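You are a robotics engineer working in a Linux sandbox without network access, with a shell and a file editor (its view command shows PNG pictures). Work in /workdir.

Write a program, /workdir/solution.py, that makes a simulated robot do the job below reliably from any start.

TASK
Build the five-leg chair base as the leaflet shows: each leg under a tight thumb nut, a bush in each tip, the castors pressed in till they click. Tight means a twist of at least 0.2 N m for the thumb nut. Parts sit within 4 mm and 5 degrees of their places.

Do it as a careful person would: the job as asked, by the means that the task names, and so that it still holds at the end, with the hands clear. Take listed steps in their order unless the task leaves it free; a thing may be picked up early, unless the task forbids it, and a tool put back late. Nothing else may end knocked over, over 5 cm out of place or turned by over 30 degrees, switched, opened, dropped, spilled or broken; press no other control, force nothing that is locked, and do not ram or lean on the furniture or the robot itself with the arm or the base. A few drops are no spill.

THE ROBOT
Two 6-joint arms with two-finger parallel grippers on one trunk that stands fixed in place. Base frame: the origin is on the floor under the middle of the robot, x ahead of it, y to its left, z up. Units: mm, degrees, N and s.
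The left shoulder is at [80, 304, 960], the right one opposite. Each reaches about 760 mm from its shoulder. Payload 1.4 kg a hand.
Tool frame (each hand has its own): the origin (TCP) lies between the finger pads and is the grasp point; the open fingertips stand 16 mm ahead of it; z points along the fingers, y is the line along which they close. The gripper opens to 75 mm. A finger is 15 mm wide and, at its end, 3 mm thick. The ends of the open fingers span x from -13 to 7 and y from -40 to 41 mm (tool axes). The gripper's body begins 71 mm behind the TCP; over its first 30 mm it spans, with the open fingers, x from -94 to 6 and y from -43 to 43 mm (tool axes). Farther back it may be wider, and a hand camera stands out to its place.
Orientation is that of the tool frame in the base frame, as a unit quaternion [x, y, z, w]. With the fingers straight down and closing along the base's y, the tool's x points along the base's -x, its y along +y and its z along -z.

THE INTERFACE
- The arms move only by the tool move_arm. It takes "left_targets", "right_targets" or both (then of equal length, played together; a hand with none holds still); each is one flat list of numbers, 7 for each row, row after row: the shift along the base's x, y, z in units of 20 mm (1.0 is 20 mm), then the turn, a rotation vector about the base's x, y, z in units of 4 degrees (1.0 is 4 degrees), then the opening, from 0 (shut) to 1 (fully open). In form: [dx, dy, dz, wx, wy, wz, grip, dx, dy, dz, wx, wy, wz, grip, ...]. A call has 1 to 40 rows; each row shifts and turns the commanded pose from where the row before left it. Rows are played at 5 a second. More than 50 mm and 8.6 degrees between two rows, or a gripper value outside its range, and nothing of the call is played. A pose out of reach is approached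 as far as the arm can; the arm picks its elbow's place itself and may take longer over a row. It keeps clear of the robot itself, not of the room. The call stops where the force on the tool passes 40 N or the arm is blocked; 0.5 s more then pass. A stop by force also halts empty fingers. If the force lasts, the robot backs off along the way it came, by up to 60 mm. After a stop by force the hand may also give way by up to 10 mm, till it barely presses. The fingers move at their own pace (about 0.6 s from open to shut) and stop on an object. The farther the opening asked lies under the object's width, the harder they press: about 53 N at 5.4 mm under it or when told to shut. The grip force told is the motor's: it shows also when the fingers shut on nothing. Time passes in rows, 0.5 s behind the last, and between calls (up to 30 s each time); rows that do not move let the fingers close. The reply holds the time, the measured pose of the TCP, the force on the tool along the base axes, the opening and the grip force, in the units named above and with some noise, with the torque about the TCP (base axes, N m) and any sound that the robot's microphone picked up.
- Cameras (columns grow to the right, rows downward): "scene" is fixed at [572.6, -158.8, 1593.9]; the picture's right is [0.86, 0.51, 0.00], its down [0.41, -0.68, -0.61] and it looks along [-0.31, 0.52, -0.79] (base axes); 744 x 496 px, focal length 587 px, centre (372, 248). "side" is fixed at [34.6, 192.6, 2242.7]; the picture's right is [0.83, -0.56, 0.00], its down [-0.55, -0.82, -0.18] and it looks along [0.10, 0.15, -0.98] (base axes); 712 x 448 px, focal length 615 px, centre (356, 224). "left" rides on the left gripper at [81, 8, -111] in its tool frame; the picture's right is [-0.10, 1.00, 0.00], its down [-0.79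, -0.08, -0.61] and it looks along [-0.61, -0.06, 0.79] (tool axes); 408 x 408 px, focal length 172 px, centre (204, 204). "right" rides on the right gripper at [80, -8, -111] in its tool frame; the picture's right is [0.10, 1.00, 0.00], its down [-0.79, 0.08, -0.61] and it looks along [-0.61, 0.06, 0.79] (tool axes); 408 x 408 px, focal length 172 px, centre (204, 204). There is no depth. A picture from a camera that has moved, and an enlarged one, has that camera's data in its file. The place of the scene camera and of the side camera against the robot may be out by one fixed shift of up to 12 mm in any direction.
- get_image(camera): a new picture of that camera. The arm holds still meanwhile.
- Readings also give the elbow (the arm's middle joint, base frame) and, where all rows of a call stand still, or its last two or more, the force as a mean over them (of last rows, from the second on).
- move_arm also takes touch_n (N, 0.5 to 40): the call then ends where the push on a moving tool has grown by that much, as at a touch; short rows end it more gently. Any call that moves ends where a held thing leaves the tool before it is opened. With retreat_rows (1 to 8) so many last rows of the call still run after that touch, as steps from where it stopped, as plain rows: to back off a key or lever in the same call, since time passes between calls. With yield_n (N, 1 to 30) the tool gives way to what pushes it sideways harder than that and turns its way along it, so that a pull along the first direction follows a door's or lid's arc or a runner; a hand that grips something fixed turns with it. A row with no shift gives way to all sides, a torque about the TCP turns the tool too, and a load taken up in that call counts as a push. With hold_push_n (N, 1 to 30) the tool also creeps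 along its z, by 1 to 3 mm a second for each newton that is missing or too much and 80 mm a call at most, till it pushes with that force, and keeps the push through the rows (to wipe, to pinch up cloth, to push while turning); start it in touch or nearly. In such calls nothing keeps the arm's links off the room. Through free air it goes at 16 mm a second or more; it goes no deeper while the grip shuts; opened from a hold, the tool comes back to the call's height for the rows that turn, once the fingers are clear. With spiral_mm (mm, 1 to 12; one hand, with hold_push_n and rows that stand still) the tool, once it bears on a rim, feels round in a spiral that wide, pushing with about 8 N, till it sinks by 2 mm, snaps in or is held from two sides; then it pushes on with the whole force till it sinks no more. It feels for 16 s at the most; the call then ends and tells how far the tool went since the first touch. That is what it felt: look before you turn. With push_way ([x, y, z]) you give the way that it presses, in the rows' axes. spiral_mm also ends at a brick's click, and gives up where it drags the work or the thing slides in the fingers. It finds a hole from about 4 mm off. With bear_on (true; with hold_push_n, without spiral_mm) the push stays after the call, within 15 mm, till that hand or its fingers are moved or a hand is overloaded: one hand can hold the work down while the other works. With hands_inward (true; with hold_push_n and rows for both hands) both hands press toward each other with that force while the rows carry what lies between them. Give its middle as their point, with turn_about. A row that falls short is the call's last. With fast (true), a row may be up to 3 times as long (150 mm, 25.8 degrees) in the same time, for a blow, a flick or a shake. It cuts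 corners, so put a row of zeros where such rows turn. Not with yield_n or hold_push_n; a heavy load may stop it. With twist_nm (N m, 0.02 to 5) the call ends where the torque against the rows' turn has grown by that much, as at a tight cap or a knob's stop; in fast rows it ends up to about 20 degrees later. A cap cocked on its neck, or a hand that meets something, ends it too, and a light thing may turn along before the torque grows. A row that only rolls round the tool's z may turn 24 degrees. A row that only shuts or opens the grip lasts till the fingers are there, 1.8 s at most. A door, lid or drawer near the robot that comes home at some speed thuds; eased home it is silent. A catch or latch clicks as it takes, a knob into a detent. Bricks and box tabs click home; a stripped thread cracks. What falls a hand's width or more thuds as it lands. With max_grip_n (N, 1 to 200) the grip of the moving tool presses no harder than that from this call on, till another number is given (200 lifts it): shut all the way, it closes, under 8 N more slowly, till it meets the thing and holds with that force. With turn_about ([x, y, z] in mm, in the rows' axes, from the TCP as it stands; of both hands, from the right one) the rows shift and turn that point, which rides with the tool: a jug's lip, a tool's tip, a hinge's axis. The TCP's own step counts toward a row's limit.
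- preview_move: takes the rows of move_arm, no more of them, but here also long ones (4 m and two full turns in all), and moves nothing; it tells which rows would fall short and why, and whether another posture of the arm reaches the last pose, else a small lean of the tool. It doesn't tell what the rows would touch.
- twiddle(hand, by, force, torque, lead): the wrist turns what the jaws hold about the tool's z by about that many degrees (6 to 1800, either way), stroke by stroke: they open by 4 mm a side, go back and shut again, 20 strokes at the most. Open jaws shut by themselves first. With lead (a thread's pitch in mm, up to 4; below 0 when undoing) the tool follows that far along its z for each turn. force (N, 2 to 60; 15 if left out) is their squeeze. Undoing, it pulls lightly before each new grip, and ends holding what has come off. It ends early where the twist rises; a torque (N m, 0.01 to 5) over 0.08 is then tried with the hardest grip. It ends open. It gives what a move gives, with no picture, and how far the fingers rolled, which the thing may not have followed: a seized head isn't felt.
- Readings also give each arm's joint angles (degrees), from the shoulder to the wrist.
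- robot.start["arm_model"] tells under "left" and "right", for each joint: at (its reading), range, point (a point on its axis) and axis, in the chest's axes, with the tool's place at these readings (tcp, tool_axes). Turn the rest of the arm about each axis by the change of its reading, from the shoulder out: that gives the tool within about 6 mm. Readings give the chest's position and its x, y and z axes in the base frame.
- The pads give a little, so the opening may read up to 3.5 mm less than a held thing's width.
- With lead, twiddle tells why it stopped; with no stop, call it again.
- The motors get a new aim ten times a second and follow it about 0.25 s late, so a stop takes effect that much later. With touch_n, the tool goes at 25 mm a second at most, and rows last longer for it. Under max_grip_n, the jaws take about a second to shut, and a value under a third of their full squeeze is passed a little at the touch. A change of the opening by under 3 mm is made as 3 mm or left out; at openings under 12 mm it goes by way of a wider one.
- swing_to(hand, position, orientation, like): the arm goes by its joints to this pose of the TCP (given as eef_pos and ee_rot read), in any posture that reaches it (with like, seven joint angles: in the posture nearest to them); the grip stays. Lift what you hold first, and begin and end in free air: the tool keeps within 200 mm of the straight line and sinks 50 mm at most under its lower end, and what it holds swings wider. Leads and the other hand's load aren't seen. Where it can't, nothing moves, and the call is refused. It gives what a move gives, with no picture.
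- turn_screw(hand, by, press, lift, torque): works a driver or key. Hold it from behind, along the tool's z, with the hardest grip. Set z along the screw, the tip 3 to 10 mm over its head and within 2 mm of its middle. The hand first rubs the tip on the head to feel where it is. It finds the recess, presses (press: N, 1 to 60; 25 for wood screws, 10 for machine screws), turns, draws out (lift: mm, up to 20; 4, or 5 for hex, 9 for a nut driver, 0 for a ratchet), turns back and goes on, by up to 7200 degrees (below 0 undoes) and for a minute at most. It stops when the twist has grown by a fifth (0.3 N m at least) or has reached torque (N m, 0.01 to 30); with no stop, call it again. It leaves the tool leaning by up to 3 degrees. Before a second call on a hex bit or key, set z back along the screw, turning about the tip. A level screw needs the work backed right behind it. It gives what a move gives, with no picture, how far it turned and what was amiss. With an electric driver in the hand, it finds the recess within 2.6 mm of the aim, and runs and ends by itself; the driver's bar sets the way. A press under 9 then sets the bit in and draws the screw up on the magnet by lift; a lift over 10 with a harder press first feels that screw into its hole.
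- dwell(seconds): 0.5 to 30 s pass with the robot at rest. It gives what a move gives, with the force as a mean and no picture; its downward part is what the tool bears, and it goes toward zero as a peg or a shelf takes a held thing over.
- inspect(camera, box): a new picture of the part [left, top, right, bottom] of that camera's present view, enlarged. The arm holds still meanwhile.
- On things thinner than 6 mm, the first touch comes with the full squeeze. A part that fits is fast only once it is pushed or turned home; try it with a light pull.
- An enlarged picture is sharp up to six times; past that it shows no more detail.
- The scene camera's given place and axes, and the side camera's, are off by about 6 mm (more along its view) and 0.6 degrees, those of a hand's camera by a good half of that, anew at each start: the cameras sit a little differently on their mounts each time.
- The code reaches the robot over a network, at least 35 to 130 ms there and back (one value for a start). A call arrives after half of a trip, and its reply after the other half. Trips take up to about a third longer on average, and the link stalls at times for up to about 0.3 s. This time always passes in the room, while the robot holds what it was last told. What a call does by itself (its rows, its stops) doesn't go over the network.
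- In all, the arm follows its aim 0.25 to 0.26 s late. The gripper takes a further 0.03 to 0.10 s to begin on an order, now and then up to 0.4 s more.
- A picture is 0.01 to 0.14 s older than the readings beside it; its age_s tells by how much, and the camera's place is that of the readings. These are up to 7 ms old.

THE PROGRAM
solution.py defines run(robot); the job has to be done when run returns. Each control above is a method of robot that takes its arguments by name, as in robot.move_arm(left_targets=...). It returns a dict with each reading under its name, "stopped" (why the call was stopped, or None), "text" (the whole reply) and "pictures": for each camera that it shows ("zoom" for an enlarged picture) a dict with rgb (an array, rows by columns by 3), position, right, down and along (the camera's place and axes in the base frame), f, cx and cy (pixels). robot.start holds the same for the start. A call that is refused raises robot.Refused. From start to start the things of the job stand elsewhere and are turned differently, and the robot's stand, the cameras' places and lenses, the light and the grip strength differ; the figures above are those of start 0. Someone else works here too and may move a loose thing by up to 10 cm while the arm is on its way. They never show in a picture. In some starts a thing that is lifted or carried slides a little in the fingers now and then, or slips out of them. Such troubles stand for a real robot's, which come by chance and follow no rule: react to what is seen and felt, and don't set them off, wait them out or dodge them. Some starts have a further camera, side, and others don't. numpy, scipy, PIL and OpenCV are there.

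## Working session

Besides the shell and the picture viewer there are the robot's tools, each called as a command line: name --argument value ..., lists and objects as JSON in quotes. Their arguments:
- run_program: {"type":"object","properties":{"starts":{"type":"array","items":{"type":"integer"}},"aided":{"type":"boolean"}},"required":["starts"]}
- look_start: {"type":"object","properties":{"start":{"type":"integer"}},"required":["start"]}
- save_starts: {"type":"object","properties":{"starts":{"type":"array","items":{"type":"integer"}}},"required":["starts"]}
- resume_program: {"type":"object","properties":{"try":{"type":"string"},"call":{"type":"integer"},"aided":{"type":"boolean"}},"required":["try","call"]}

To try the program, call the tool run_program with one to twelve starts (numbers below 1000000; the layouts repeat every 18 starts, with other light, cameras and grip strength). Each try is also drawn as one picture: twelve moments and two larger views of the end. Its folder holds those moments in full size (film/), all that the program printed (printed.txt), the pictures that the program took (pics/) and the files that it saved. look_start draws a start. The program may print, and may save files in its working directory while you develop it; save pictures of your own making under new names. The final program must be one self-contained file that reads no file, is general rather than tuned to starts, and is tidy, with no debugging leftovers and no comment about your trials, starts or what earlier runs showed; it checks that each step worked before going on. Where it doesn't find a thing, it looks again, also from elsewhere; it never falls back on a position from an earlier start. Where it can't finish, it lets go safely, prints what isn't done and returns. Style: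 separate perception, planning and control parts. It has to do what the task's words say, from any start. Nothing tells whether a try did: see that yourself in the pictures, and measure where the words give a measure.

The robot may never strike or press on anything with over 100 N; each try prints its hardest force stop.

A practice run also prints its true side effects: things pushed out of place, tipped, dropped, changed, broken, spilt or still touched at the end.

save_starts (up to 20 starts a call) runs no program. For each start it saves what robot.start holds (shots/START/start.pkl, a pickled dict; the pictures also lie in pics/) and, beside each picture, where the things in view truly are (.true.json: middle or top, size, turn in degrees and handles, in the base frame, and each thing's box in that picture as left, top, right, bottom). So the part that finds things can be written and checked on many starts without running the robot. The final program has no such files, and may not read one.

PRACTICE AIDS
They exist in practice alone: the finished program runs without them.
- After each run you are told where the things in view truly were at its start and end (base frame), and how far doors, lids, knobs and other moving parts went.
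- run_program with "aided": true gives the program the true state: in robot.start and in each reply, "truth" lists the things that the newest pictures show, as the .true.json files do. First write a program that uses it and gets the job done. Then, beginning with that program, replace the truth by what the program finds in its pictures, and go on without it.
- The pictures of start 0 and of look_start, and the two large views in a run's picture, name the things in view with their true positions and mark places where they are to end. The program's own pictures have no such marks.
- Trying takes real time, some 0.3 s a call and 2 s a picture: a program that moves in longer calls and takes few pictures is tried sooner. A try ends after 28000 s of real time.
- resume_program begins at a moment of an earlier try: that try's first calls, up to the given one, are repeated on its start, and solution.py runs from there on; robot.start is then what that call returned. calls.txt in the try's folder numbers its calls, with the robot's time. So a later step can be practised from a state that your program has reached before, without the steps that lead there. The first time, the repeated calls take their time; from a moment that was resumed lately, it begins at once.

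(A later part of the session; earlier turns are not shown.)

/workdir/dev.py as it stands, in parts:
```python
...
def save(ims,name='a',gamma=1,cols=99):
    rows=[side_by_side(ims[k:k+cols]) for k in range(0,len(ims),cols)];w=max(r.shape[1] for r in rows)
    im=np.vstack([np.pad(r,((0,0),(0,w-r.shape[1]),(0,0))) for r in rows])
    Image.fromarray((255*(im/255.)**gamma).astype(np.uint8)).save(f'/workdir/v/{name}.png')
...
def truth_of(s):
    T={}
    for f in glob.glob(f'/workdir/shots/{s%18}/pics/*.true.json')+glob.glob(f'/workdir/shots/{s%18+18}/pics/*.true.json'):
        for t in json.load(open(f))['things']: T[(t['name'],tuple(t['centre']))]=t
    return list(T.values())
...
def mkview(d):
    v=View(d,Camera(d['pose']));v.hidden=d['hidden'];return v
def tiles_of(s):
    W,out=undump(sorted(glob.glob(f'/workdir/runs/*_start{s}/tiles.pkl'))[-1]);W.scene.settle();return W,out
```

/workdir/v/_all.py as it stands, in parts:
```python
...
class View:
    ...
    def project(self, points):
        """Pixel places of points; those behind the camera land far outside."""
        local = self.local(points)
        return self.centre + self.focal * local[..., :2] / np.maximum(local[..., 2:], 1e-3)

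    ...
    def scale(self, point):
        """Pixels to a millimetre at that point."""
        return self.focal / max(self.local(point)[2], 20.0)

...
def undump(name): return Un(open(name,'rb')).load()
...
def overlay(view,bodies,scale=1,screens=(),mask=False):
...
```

```bash
cd /workdir && cat x/old/common.py; for s in 0 2 16 17; do echo == $s; cat runs/027_start$s/out.txt | cut -c1-200; done
```

```text
def hand_pose(p,yaw,tilt=0,tdir=None):
    if tdir is None: tdir=yaw
    return shift(*p)@turn_z(tdir)@turn_y(-tilt)@turn_z(yaw-tdir)@FINGERS_DOWN
def goto(a,T,**k):
    a.correction=np.eye(4);q=a.errors.joints_for(T);assert not np.isnan(q).any(),'reach'
    return a.follow(a.arc(q),**k)
def lin(a,T,step=12,**k): return a.follow(a.line(T,step),**k)
def show(a,tag,r=None,goal=None):
    P(tag,'#%d'%(len(R.log)-1),'t%.0f'%R.last['time_s'],a.tool[:3,3],'' if goal is None else 'err '+str(difference(a.tool,goal)),'F',a.force,'M',a.moment,'w %.1f/%.0f'%(a.width,a.squeeze),*([l[:150] for l in extra(r) if 'allow a turn' not in l] if r else []))
def calibrate(a,bodies,poses):
    for T in poses:
        goto(a,T,rest=3);v=a.look();pred=v.camera.pose
        f=find_camera(v,bodies,a.errors.camera_covariance(a.joints,a.sense))
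        P('cal',a.side,'%.2f'%f.support(),sum(f.seen.values()),difference(v.camera.pose,pred))
        if f.support()>.5: a.errors.learn(a.joints,a.sense,v.camera.pose,4*f.covariance(v.camera)+ArmErrors.SCATTER)
        v=View(R.last['pictures'][a.side],Camera(a.errors.mount()));f=Fit([v],[Body('fingers',np.eye(4),finger_shape(a.width))],{v.camera:loosely(6,1)},(8,6,4,3,2,2))
        P('  fing','%.2f'%f.support(),difference(v.camera.pose,a.errors.mount()))
        if f.support()>.7: a.errors.learn(np.full(6,np.nan),np.zeros(6),v.camera.pose,4*f.covariance(v.camera)+ArmErrors.SCATTER)
    P(a.errors.values)
def tour(a,target):
    out=[];S=shoulder(a.side);h0=heading(target-S)
    for r,dh,z,yaw,tilt,tdir in[(340,0,930,0,0,0),(380,25,900,-70,0,0),(400,-20,900,70,0,0),(440,0,880,20,30,0),(360,15,900,-30,25,-90),(300,-15,940,40,20,90),(450,0,860,-60,0,0),(330,0,860,0,0,0)]:
        h=h0+dh;out.append(hand_pose([S[0]+r*np.cos(np.radians(h)),S[1]+r*np.sin(np.radians(h)),z],h+yaw,tilt,h+tdir))
    return out
def setup(R):
    T=R.start['truth'];h=np.array(T[0]['centre'])
    board=Body('board',shift(h[0],h[1],749));hub=Body('hub',shift(h[0]+12.8,h[1],749)@turn_z(180))
    arms={s:Arm(R,s,R.start['pictures'][s]) for s in MIRROR}
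    return board,hub,arms['left'],arms['right']
def checkpoint(name,obj):
    pickle.dump((len(R.log)-1,obj),open(f'ck_{name}.pkl','wb'));P('CHECKPOINT',name,len(R.log)-1)
def state(a): return {k:v for k,v in vars(a).items() if k not in('robot','errors','lens')},vars(a.errors),vars(a.lens)
def restore(st):
    a=Arm.__new__(Arm);a.robot=R;vars(a).update(st[0]);a.errors=ArmErrors.__new__(ArmErrors);vars(a.errors).update(st[1]);a.lens=Lens.__new__(Lens);vars(a.lens).update(st[2]);return a

_follow=Arm.follow
def follow(self,path,*a,**k):
    q0=self.joints;b0=self.bias;r=_follow(self,path,*a,**k)
    R.log[-1][1]['dev']=dict(side=self.side,q0=q0,bias=b0,path=np.array(path),q=self.joints,sense=self.sense,cmd=backward(self.side,self.command));return r
Arm.follow=follow
_kick=Arm.kick
def kick(self,steps):
    q0=self.joints;_kick(self,steps);R.log[-1][1]['kick']=(steps,self.joints-q0)
    if VERB: P('   kick',steps,self.joints-q0)
Arm.kick=kick;VERB=1
def overlay(view,bodies,scale=1,screens=()):
    im=view.rgb.copy()
    im=cv2.resize(im,None,fx=scale,fy=scale,interpolation=cv2.INTER_CUBIC);S=[s for b in list(bodies)+list(screens) for s in b.solids()]
    col={'board':(0,255,255),'hub':(255,0,255),'leg':(0,255,0),'nut':(255,0,0),'bush':(0,0,255),'castor':(255,255,0)}
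    for b in bodies:
        Q,_=visible_edges(view,b,S)
        for u in view.project(transform(b.pose,Q))*scale-.5: cv2.circle(im,(int(u[0]*16),int(u[1]*16)),14,col.get(b.kind,(255,0,0)),-1,cv2.LINE_AA,4)
    return im
def snap(tag,views,bodies):
    cv2.imwrite(f'o{len(R.log)-1:03d}_{tag}.png',np.hstack([overlay(v,bodies) for v in views])[...,::-1])
def observe(a,bodies,free,spots,tag='o',held=None,reaches=(8,6,4,3,2,2)):
    v=a.look();V=[v]+[w for w in(a.look_at(p,r,v.camera) for p,r in spots) if w]
    fr={v.camera:np.linalg.cholesky(a.errors.camera_covariance(a.joints,a.sense)),**free};old={b:b.pose for b in fr}
    Fit(V[:1],bodies,fr,reaches);f=Fit(V,bodies,fr,(10,7,5,3,2,2));a.correct(v.camera);snap(tag,V,bodies)
    P('obs',tag,'#%d'%(len(R.log)-1),*['| %s %s %s'%(getattr(b,'kind','cam'),'%.2f'%f.support(b) if b in bodies else '',difference(b.pose,old[b])) for b in fr]);return f
def truth(name,k=0):
    T=[t for t in R.last['truth'] if name in t['name']];return T

def resume(path):
    n,obj=pickle.load(open(path,'rb'));return obj
VERB=0
def insert(L,B,part,goal,point,entry,free,spots,yaw=True,off=(0,0),hover=4,depth=5,tol=.5):
    """goal(): seated pose of the part; entry: height above the seat at which it meets the rim"""
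    grasp=inverse(L.tool)@part.pose
    def see(tag):
        nonlocal grasp
        part.pose=L.tool@grasp;observe(L,B,free(),spots(),tag);grasp=inverse(L.tool)@part.pose
        P('   off',transform(part.pose,point)-transform(goal(),point),difference(part.pose,goal())[3:],'in hand',grasp[:3,3],grasp[:3,2])
    T=lambda h:shift(off[0],off[1],h)@goal()@inverse(grasp)
    lin(L,T(entry+14),8);see('high')
    lin(L,T(entry+hover),4);show(L,'hover',None,T(entry+hover))
    for k in range(4):
        see('hover');n=len(R.log);ok=L.trim(T(entry),transform(grasp,point),tol,yaw)
        if len(R.log)==n: break
    L.dip(transform(grasp,point),transform(goal(),point)[2]+entry-depth,push=2);show(L,'dip');see('dip')
    return grasp
def load(path):
    sl,sr,poses=resume(path)[:3];L,Rt=restore(sl),restore(sr)
    kinds=['board','hub']+['leg']*5+['nut','bush','castor']
    return L,Rt,[Body(k,p) for k,p in zip(kinds,poses)]
def yawof(T): return heading(-T[:3,0])
def about(p,a,dz=0): return shift(p[0],p[1],dz)@turn_z(a)@shift(-p[0],-p[1],0)
def anchor(a):
    T=forward(a.side,a.joints+a.bias);r=a.call('swing_to',hand=a.side,position=T[:3,3].tolist(),orientation=Rotation.from_matrix(T[:3,:3]).as_quat().tolist());a.command=T;show(a,'anchor',r)
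def tr(*names):
    R.get_image(camera='side');return [(t['centre'],t['yaw'],t['tilt']) for n in names for t in [t for t in R.last['truth'] if n in t['name']][:1]]
STIFF=np.array([80,80,80,40,10,10.])
def lead(a,F,point=None,q=None):
    J=jacobian(a.side,a.joints if q is None else q,point)[:3];return np.degrees(np.degrees(J.T@F)/1000/STIFF)
def trr(name,near):
    T=[t for t in R.last['truth'] if name in t['name']]
    if not T: return None
    t=min(T,key=lambda t:length(np.array(t['centre'])-near));return t['centre'],t['yaw'],t['tilt'],t['foot_top_z']
== 0
hub 0.84 669 [268.15 525.39 738.63]
hub 0.89 219 [257.23 535.27 752.87]
board 0.80 [258.95 515.55 741.2 ] 44.86929770009187
cam #4 0.89 785 [  1.25  -6.61 -10.37  -0.15  -0.31  -0.12]
cam #6 0.74 788 [11.51 -1.62 -4.81 -1.55 -2.04 -2.02]
cam #8 0.77 710 [-0.67 -3.06 -3.22 -0.53 -0.46 -0.12]
cam #10 0.81 631 [ 1.71  1.26  1.49 -0.1  -0.18 -0.02]
cam #12 0.92 216 [-0.71 -1.41 -1.27  0.44 -0.01 -0.04]
cam #14 0.80 780 [-0.88  0.7  -0.34  0.27 -0.02 -0.08]
cam #16 0.82 704 [-0.61 -0.34 -0.43 -0.01 -0.11  0.13]
cam #18 0.81 573 [-0.44 -0.54  0.71  0.16 -0.12 -0.13]
cam #20 1.00 9 [-0.05 -0.09 -0.02 -0.02  0.    0.03]
cam #22 0.87 551 [-0.17  0.   -0.11 -0.07  0.1  -0.13]
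cam #25 0.65 663 [ 22.67 -15.05   2.36  -3.21   0.97  -1.23]
cam #27 0.68 526 [ 3.69  3.51 -1.94  0.36 -0.23  0.25]
cam #29 0.63 865 [ 0.85 -1.37 -4.12  0.29  0.14  0.1 ]
cam #31 0.62 989 [ 1.42 -0.4   0.49 -0.3   0.19  0.15]
cam #33 0.63 868 [-0.72 -0.17  0.91  0.08 -0.16 -0.02]
cam #35 0.67 441 [-0.66  0.54  0.39 -0.01 -0.11 -0.13]
cam #37 0.67 796 [-0.25  0.19  3.16 -0.19  0.13  0.02]
[19.91 -7.64 -5.92 -0.42 -0.95  0.04 -0.33  0.01  0.36  0.02 -1.31 -2.39  3.44  1.61  1.42 -0.42  0.04 -0.09  0.04  0.47]
[ 31.06 -11.67  -2.42  -0.2   -0.23   0.03   0.22   0.19   0.49   2.36   0.91   0.77   4.34  -2.82  -3.34   0.28   0.37   0.26   0.03   0.48]
CHECKPOINT 37 t80 cpu14
CHECKPOINT 77 t112 cpu16
END t112 cpu16
== 2
hub 0.88 667 [500.97 218.69 749.  ]
hub 0.82 667 [497.89 212.32 751.59]
board 0.85 [489.17 219.96 745.92] -0.16501624254270142
cam #4 0.84 1227 [-8.37 -6.54 -9.37  0.56 -0.53 -0.2 ]
cam #6 0.85 876 [-3.51  9.31  0.34  1.82  0.02  4.03]
cam #8 0.89 546 [ 5.34  0.11  0.22  0.01  0.09 -0.02]
cam #10 0.90 576 [-1.77  0.97  0.05  0.18 -0.29  0.07]
cam #12 0.93 564 [ 0.74  0.18 -0.25 -0.14  0.14  0.04]
cam #14 0.87 852 [ 1.12  0.98  1.04  0.22  0.1  -0.1 ]
cam #16 0.90 722 [ 0.13  1.24  0.24 -0.1   0.03  0.11]
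cam #18 0.91 507 [-0.82  0.42  0.67  0.12 -0.21 -0.09]
cam #20 0.89 249 [-0.8   0.04 -1.11 -0.08 -0.15  0.08]
cam #22 0.86 611 [-0.82  0.66  0.3   0.08  0.05 -0.06]
cam #25 0.72 614 [-4.49 11.49  4.06  0.16 -0.05 -1.93]
cam #27 0.83 714 [ 5.59  6.39 -3.16 -2.1  -0.03 -0.2 ]
cam #29 0.65 414 [ 5.73 12.23  2.8  -1.89  0.44 -0.  ]
cam #31 0.75 705 [-1.55  1.37 -0.88 -0.12  0.11 -0.35]
cam #33 0.80 603 [-0.38  2.03 -0.26 -0.09 -0.1  -0.11]
cam #35 0.75 832 [ 0.7  -1.11 -0.92  0.12  0.05  0.08]
cam #37 0.79 456 [-0.31  1.01  0.04 -0.2  -0.11 -0.19]
cam #39 0.73 484 [-0.51  0.85 -0.36 -0.    0.06  0.02]
cam #41 0.84 478 [-0.1  -0.09  0.99 -0.28  0.21 -0.05]
[ 3.8  21.4  -3.54  0.07 -0.1  -0.05  0.39 -0.5  -0.07  1.19  1.62  4.43 -6.25 -0.71  4.76 -0.13  0.11  0.02  0.05  0.48]
[ 7.43 18.19 -1.53  0.13 -0.54  0.04  0.34  0.15  0.01  1.86  1.12  2.56  2.27  0.27  0.28  0.14 -0.16 -0.08  0.05  0.54]
CHECKPOINT 41 t96 cpu15
CHECKPOINT 84 t139 cpu17
END t139 cpu17
== 16
hub 0.84 587 [566.91 146.98 741.94]
hub 0.84 681 [559.11 160.49 746.85]
board 0.93 [545.83 160.89 748.7 ] 0.11244704740578414
cam #4 0.86 1116 [-6.07 15.65  3.35 -0.22  0.   -0.11]
cam #6 0.88 978 [ 4.35 15.52  0.07 -2.88 -2.16 -3.05]
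cam #8 0.93 549 [-3.39  5.38  0.29 -0.3  -0.25  0.44]
cam #10 0.94 696 [ 1.44  0.44 -0.01  0.12  0.08  0.18]
cam #12 0.92 646 [ 0.06  1.69 -0.44  0.01 -0.1   0.35]
cam #14 0.86 891 [ 0.05 -0.78  0.6   0.05  0.03 -0.08]
cam #16 0.91 826 [-0.22  0.3   0.12 -0.04  0.17  0.12]
cam #18 0.90 551 [ 0.41  0.53 -0.4  -0.04 -0.2  -0.  ]
cam #20 0.86 679 [-0.46  0.83  0.61  0.06  0.14  0.06]
cam #23 0.81 608 [ 4.56 13.69  5.83 -0.11 -0.58 -2.05]
cam #25 0.82 705 [-1.17 -1.75 -2.13 -0.51 -0.35 -0.13]
cam #27 0.67 358 [ 2.26  0.98  0.96 -0.49  0.14  0.11]
cam #29 0.71 598 [-0.74 -1.14 -1.75  0.19 -0.13 -0.18]
cam #31 0.75 706 [-0.52  1.73 -0.17  0.12 -0.08 -0.06]
cam #33 0.71 878 [ 0.31 -2.14 -1.16  0.41  0.06  0.04]
cam #35 0.81 393 [-0.16  0.78 -0.2  -0.26 -0.15 -0.1 ]
cam #37 0.78 384 [0.08 0.23 0.84 0.03 0.16 0.05]
cam #39 0.84 417 [ 0.16 -0.4   0.22 -0.03  0.24 -0.04]
[-4.56 11.25 -0.49  0.21 -0.04  0.11 -0.91 -0.29 -0.59 -1.66 -3.05 -3.17 -2.07 -0.66  0.78 -0.21 -0.27  0.24  0.04  0.33]
[ 7.9   6.01  3.61  0.03 -0.41  0.05  0.38  0.26 -0.07 -0.    0.27  2.66 -3.57 -1.18  0.52  0.4  -0.43 -0.21  0.04  0.51]
CHECKPOINT 39 t91 cpu14
CHECKPOINT 81 t129 cpu16
END t129 cpu16
== 17
hub 0.34 647 [737.75 150.73 750.68]
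hub 0.91 668 [391.77 265.05 742.02]
board 0.87 [440.97 249.7  741.54] 0.09383710286166153
cam #4 0.92 400 [10.2  -5.34 -4.31  0.14  0.48  0.25]
cam #6 0.85 772 [-1.04 -8.82 -5.6   1.9  -1.04  3.34]
cam #8 0.89 626 [ 2.98 -0.61 -0.1  -0.1   0.12  0.09]
cam #10 0.91 613 [-0.89  1.08  0.6  -0.01 -0.46  0.17]
cam #12 0.96 258 [-0.37  0.65  0.12 -0.27 -0.02  0.11]
cam #14 0.86 855 [ 1.59 -0.02  0.43  0.12 -0.02 -0.13]
cam #16 0.90 678 [-0.31  0.68 -0.45  0.05  0.06  0.06]
cam #18 0.92 537 [-0.22  0.97  0.04  0.14  0.04  0.14]
cam #20 0.95 98 [-0.09 -0.73 -0.69 -0.01 -0.01  0.03]
cam #22 0.90 672 [-0.26 -0.    0.57  0.14  0.2   0.04]
cam #25 0.69 618 [-1.54  3.96 -1.38 -0.5  -1.1  -1.69]
cam #27 0.71 756 [-0.63 -4.3  -2.37 -0.09 -0.26 -0.48]
cam #29 0.64 416 [-0.23 -1.67 -1.15  0.21 -0.18 -0.01]
cam #31 0.66 631 [-0.36 -1.04 -1.75  0.16  0.05 -0.33]
cam #33 0.64 682 [-1.04  1.35 -0.87  0.25 -0.16 -0.04]
cam #35 0.64 826 [ 0.33 -2.44 -1.41  0.28  0.09 -0.01]
cam #37 0.72 406 [-1.19  0.9  -0.28 -0.22 -0.33 -0.03]
cam #39 0.75 346 [-0.57  0.79  1.6  -0.04  0.16  0.16]
cam #41 0.66 512 [ 0.49 -0.69  0.48 -0.09  0.15 -0.1 ]
[ 1.7  -1.05 -7.95 -0.03 -0.55 -0.03  0.25 -0.63  0.63 -0.45  2.01  3.76 -6.69 -0.98 10.38  0.11  0.23 -0.03  0.05  0.45]
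[ 2.96 -4.21 -4.36 -0.04 -0.54  0.06  0.45  0.01  0.25 -0.5   0.72  2.63 -1.86  1.51  2.19  0.31  0.22 -0.27  0.04  0.57]
CHECKPOINT 41 t94 cpu15
CHECKPOINT 83 t135 cpu17
END t135 cpu17
```

```bash
cd /workdir && export OMP_NUM_THREADS=1 && (python t7.py a 0 2 3 6 > v/a.txt 2>&1 & python t7.py b 7 8 10 13 > v/b.txt 2>&1; wait; cat v/a.txt v/b.txt)
```

```text
0 27s 45 tries; missing [0, -1, 0, 0] weakest ['nut [-126.  622.  754.] t90 26/0.62', 'bush [485. 308. 760.] t0 50/0.81', 'castor [383.  66. 759.] t91 51/0.51']
2 22s 33 tries; missing [0, -3, 0, 0] weakest ['nut [296. 584. 759.] t90 27/0.62', 'nut [296. 617. 759.] t90 29/0.63', 'nut [296. 567. 759.] t90 35/0.65', 'castor [ 263. -333.  760.] t87 35/0.77', 'nut [529. -50. 756.] t0 53/0.93']
3 26s 51 tries; missing [0, -4, -1, 0] weakest ['bush [ 636. -205.  748.] t72 22/0.73', 'nut [291. 510. 750.] t89 26/0.51', 'nut [289. 559. 752.] t90 30/0.62', 'nut [291. 528. 752.] t90 32/0.55', 'nut [286. 576. 752.] t90 32/0.62', 'castor [ 347. -282.  760.] t55 43/0.58', 'castor [ 698. -200.  763.] t46 44/0.47']
6 23s 54 tries; missing [0, -1, 0, 0] weakest ['nut [298. 591. 765.] t94 26/0.63', 'bush [561. -61. 769.] t0 28/0.93', 'bush [437. -74. 772.] t6 41/0.85']
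7 22s 33 tries; missing [0, -1, 0, 0] weakest ['nut [289. 589. 759.] t90 22/0.55', 'castor [ 307. -216.  763.] t52 23/0.61', 'nut [ 640. -107.  757.] t0 52/0.92']
8 20s 30 tries; missing [-1, 0, 0, 0] weakest ['castor [ 479. -138.  767.] t85 23/0.44', 'bush [299. 557. 745.] t180 24/0.54', 'leg [303. 560. 750.] t178 26/0.65']
10 24s 35 tries; missing [0, -2, 0, 0] weakest ['nut [299. 624. 749.] t90 26/0.63', 'nut [293. 602. 749.] t90 30/0.62', 'bush [420. -88. 755.] t0 49/0.76', 'bush [360. -62. 755.] t0 62/0.69']
13 18s 31 tries; missing [0, -1, 0, 1] weakest ['nut [296. 591. 761.] t90 23/0.58', 'castor [ 310. -302.  764.] t85 34/0.69', 'bush [722. -87. 751.] t78 47/0.61']
```

View /workdir/v/a.png

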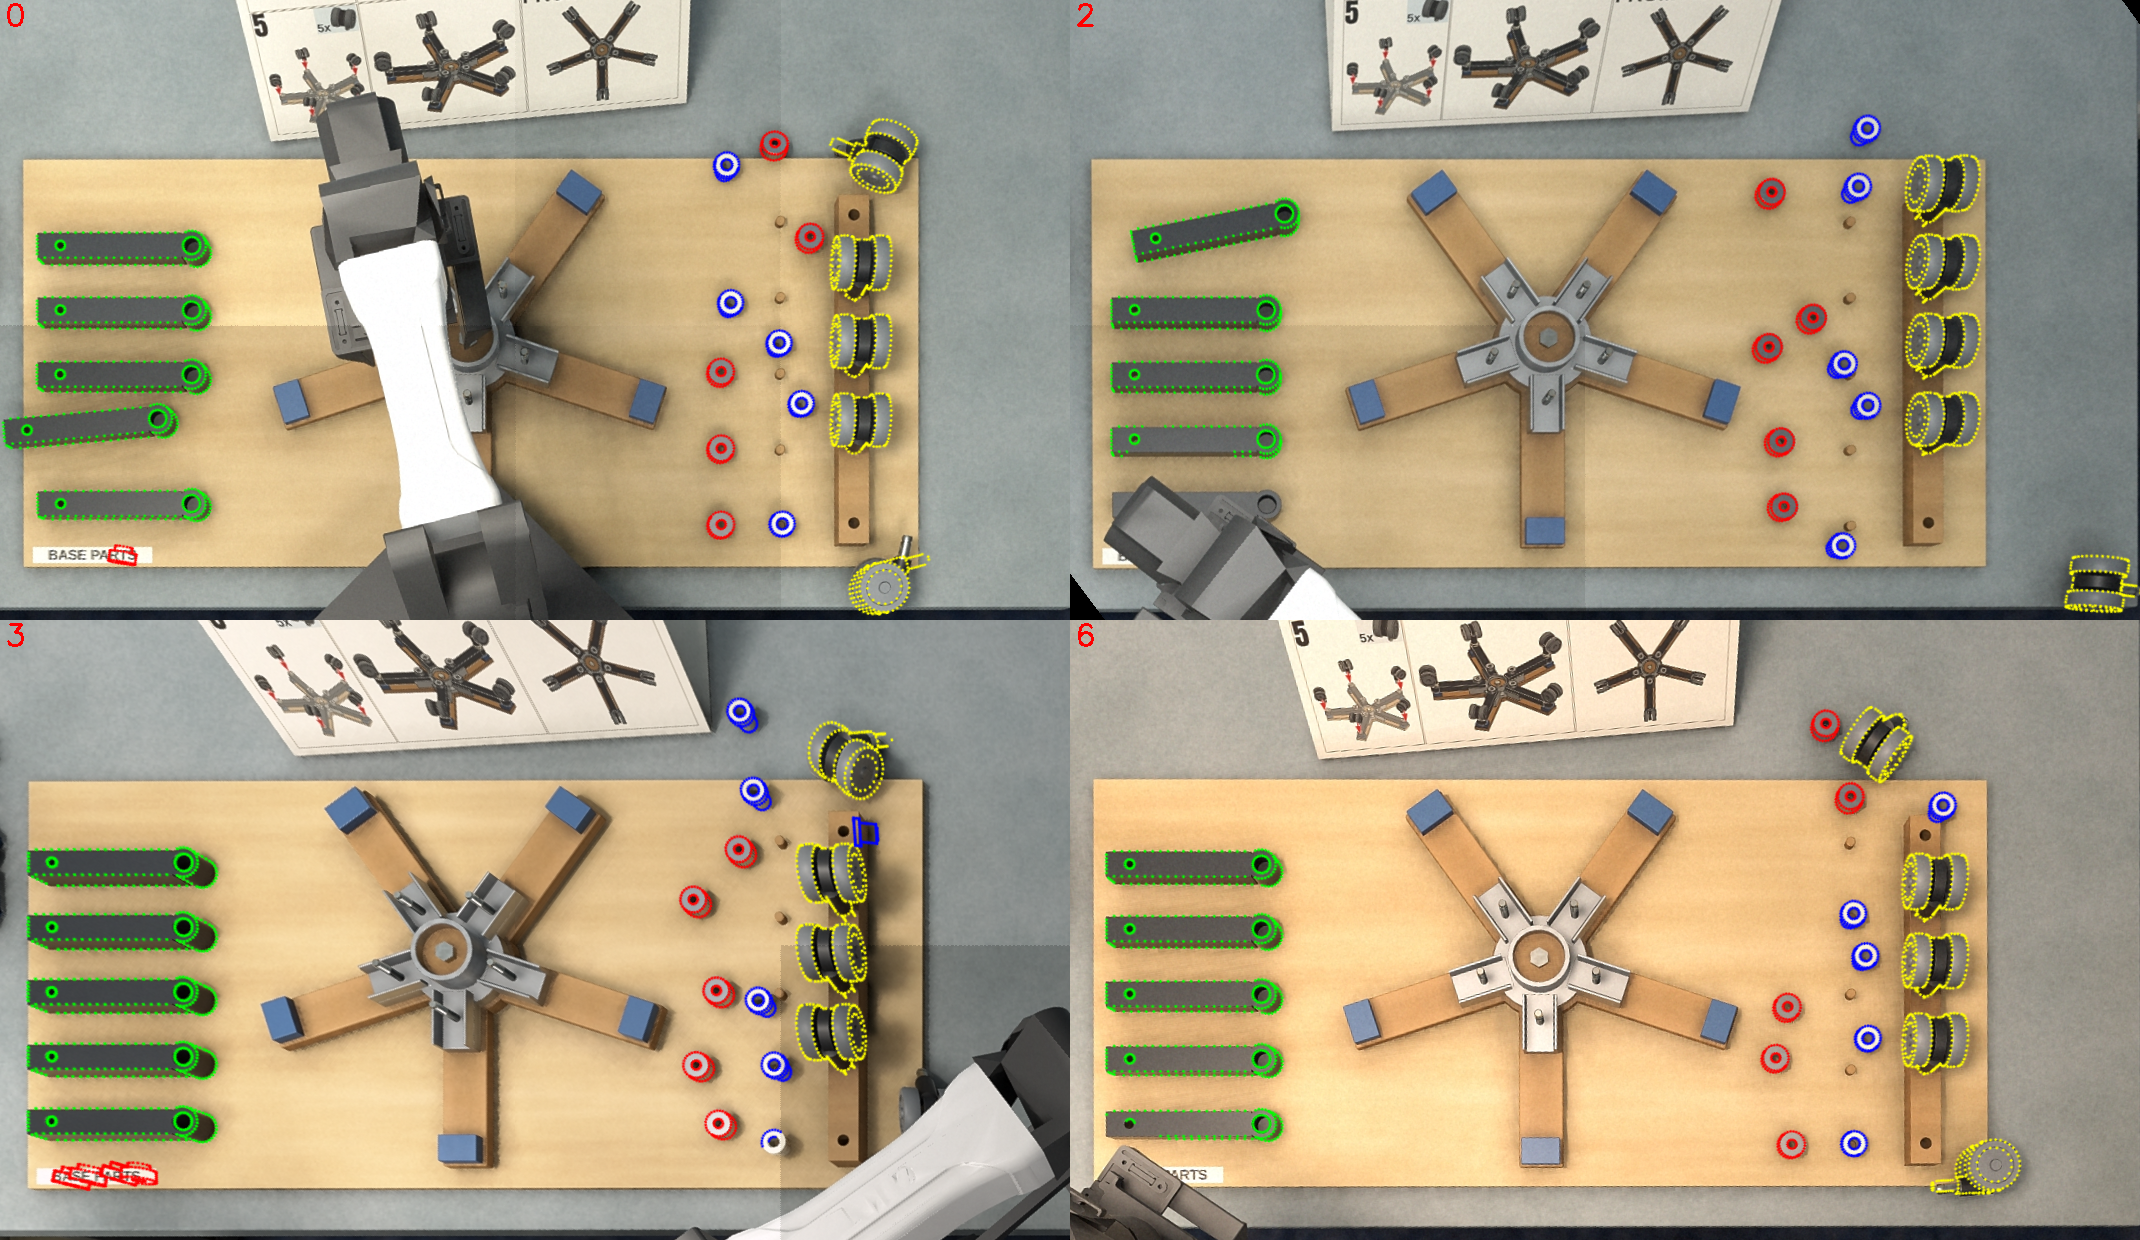

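View /workdir/v/b.png

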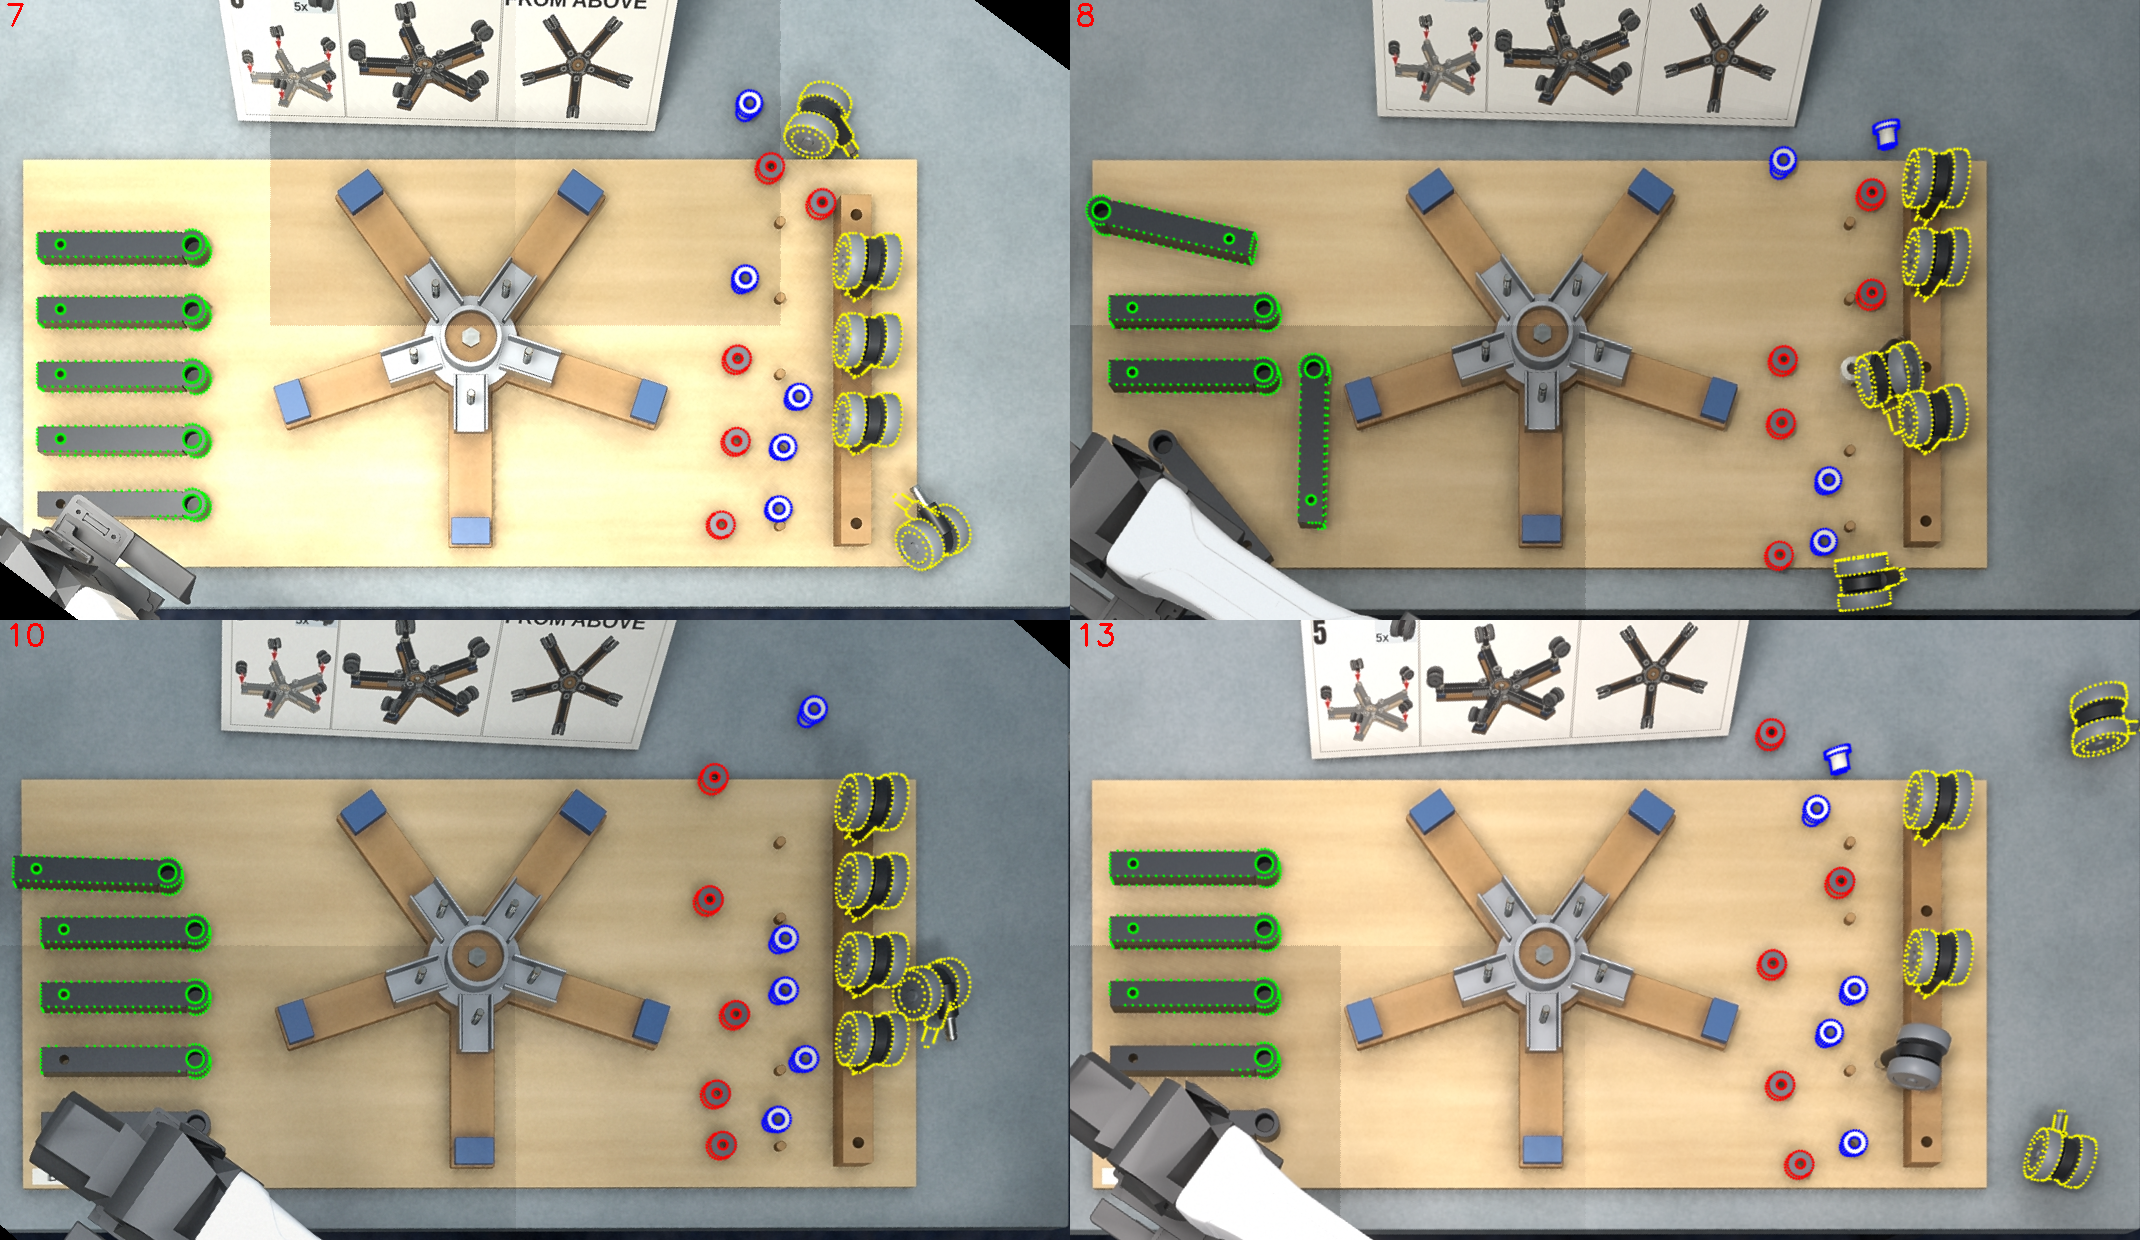

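```bash
cd /workdir && cat > t8.py <<'E'
from dev import *
for s in map(int,sys.argv[1:]):
    print('L',s)
    for t in sorted(truth_of(s),key=lambda t:(t['name'],t['centre'])):
        if 'castor' in t['name'] and 'bush' not in t['name'] or (abs(t.get('tilt',0))>3 and 'leaf' not in t['name']): print('  ',t['name'],t['centre'],'yaw',t['yaw'],'tilt',t['tilt'],t['foot_top_z'],t.get('size'))
E
python t8.py 0 7 8 10 12 13 | cut -c1-140
cat > t9.py <<'E'
from dev import *
# crops round a place: python t9.py name start x y [start x y ...]
ims=[];A=sys.argv[2:]
for k in range(0,len(A),3):
    s,x,y=int(A[k]),float(A[k+1]),float(A[k+2]);W,T=tiles_of(s);W2=undump(f'v/world{s}.pkl');p=np.array([x,y,W.scene.level+15])
    c,V=min(T,key=lambda t:abs(t[0]-p)[:2].max())
    for d in V:
        v=mkview(d);u=v.project(p);r=int(70*v.scale(p));o=overlay(v,W2.scene.loose,1) if os.environ.get('O') else v.rgb
        M=np.array([[1,0,r-u[0]],[0,1,r-u[1]]])*(340/(2*r));ims.append(cv2.warpAffine(o,M,(340,340),flags=cv2.INTER_CUBIC))
    if len(V)<3: ims.append(ims[-1]*0)
save(ims,sys.argv[1],cols=6,gamma=.8)
E
python t9.py a 8 479 -138 13 400 -180 0 383 66 7 307 -216 10 470 -250 8 303 560
```

```text
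L 0
   braked castor [383.0, 83.0, 773.0] yaw 125.0 tilt 103 [756.0, 790.0] [45.0, 18.0, 71.0]
   braked castor [457.0, 202.0, 788.0] yaw 45.0 tilt 3 [751.0, 825.0] [45.0, 18.0, 71.0]
L 7
   braked castor [326.0, -199.0, 772.0] yaw 139.0 tilt 85 [745.0, 800.0] [45.0, 18.0, 71.0]
   braked castor [416.0, -130.0, 788.0] yaw 0.0 tilt 3 [751.0, 825.0] [45.0, 18.0, 71.0]
L 8
   braked castor [270.0, -132.0, 760.0] yaw 86.0 tilt 44 [718.0, 803.0] [45.0, 18.0, 71.0]
   braked castor [414.0, -178.0, 788.0] yaw 10.0 tilt 1 [752.0, 824.0] [45.0, 18.0, 71.0]
   castor bush [719.0, -149.0, 750.0] yaw -73.0 tilt 77 [732.0, 768.0] [24.0, 23.0, 22.0]
L 10
   braked castor [416.0, -130.0, 788.0] yaw 0.0 tilt 3 [751.0, 825.0] [45.0, 18.0, 71.0]
   braked castor [461.0, -210.0, 770.0] yaw 64.0 tilt 76 [738.0, 802.0] [45.0, 18.0, 71.0]
L 12
   braked castor [331.0, -285.0, 762.0] yaw -113.0 tilt 90 [740.0, 785.0] [45.0, 18.0, 71.0]
   braked castor [411.0, -173.0, 788.0] yaw 1.0 tilt 3 [751.0, 825.0] [45.0, 18.0, 71.0]
L 13
   braked castor [327.0, -318.0, 762.0] yaw -102.0 tilt 90 [740.0, 785.0] [45.0, 18.0, 71.0]
   braked castor [403.0, -158.0, 783.0] yaw -106.0 tilt 8 [744.0, 821.0] [45.0, 18.0, 71.0]
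   castor bush [714.0, -100.0, 750.0] yaw 102.0 tilt 77 [736.0, 763.0] [24.0, 23.0, 22.0]
```

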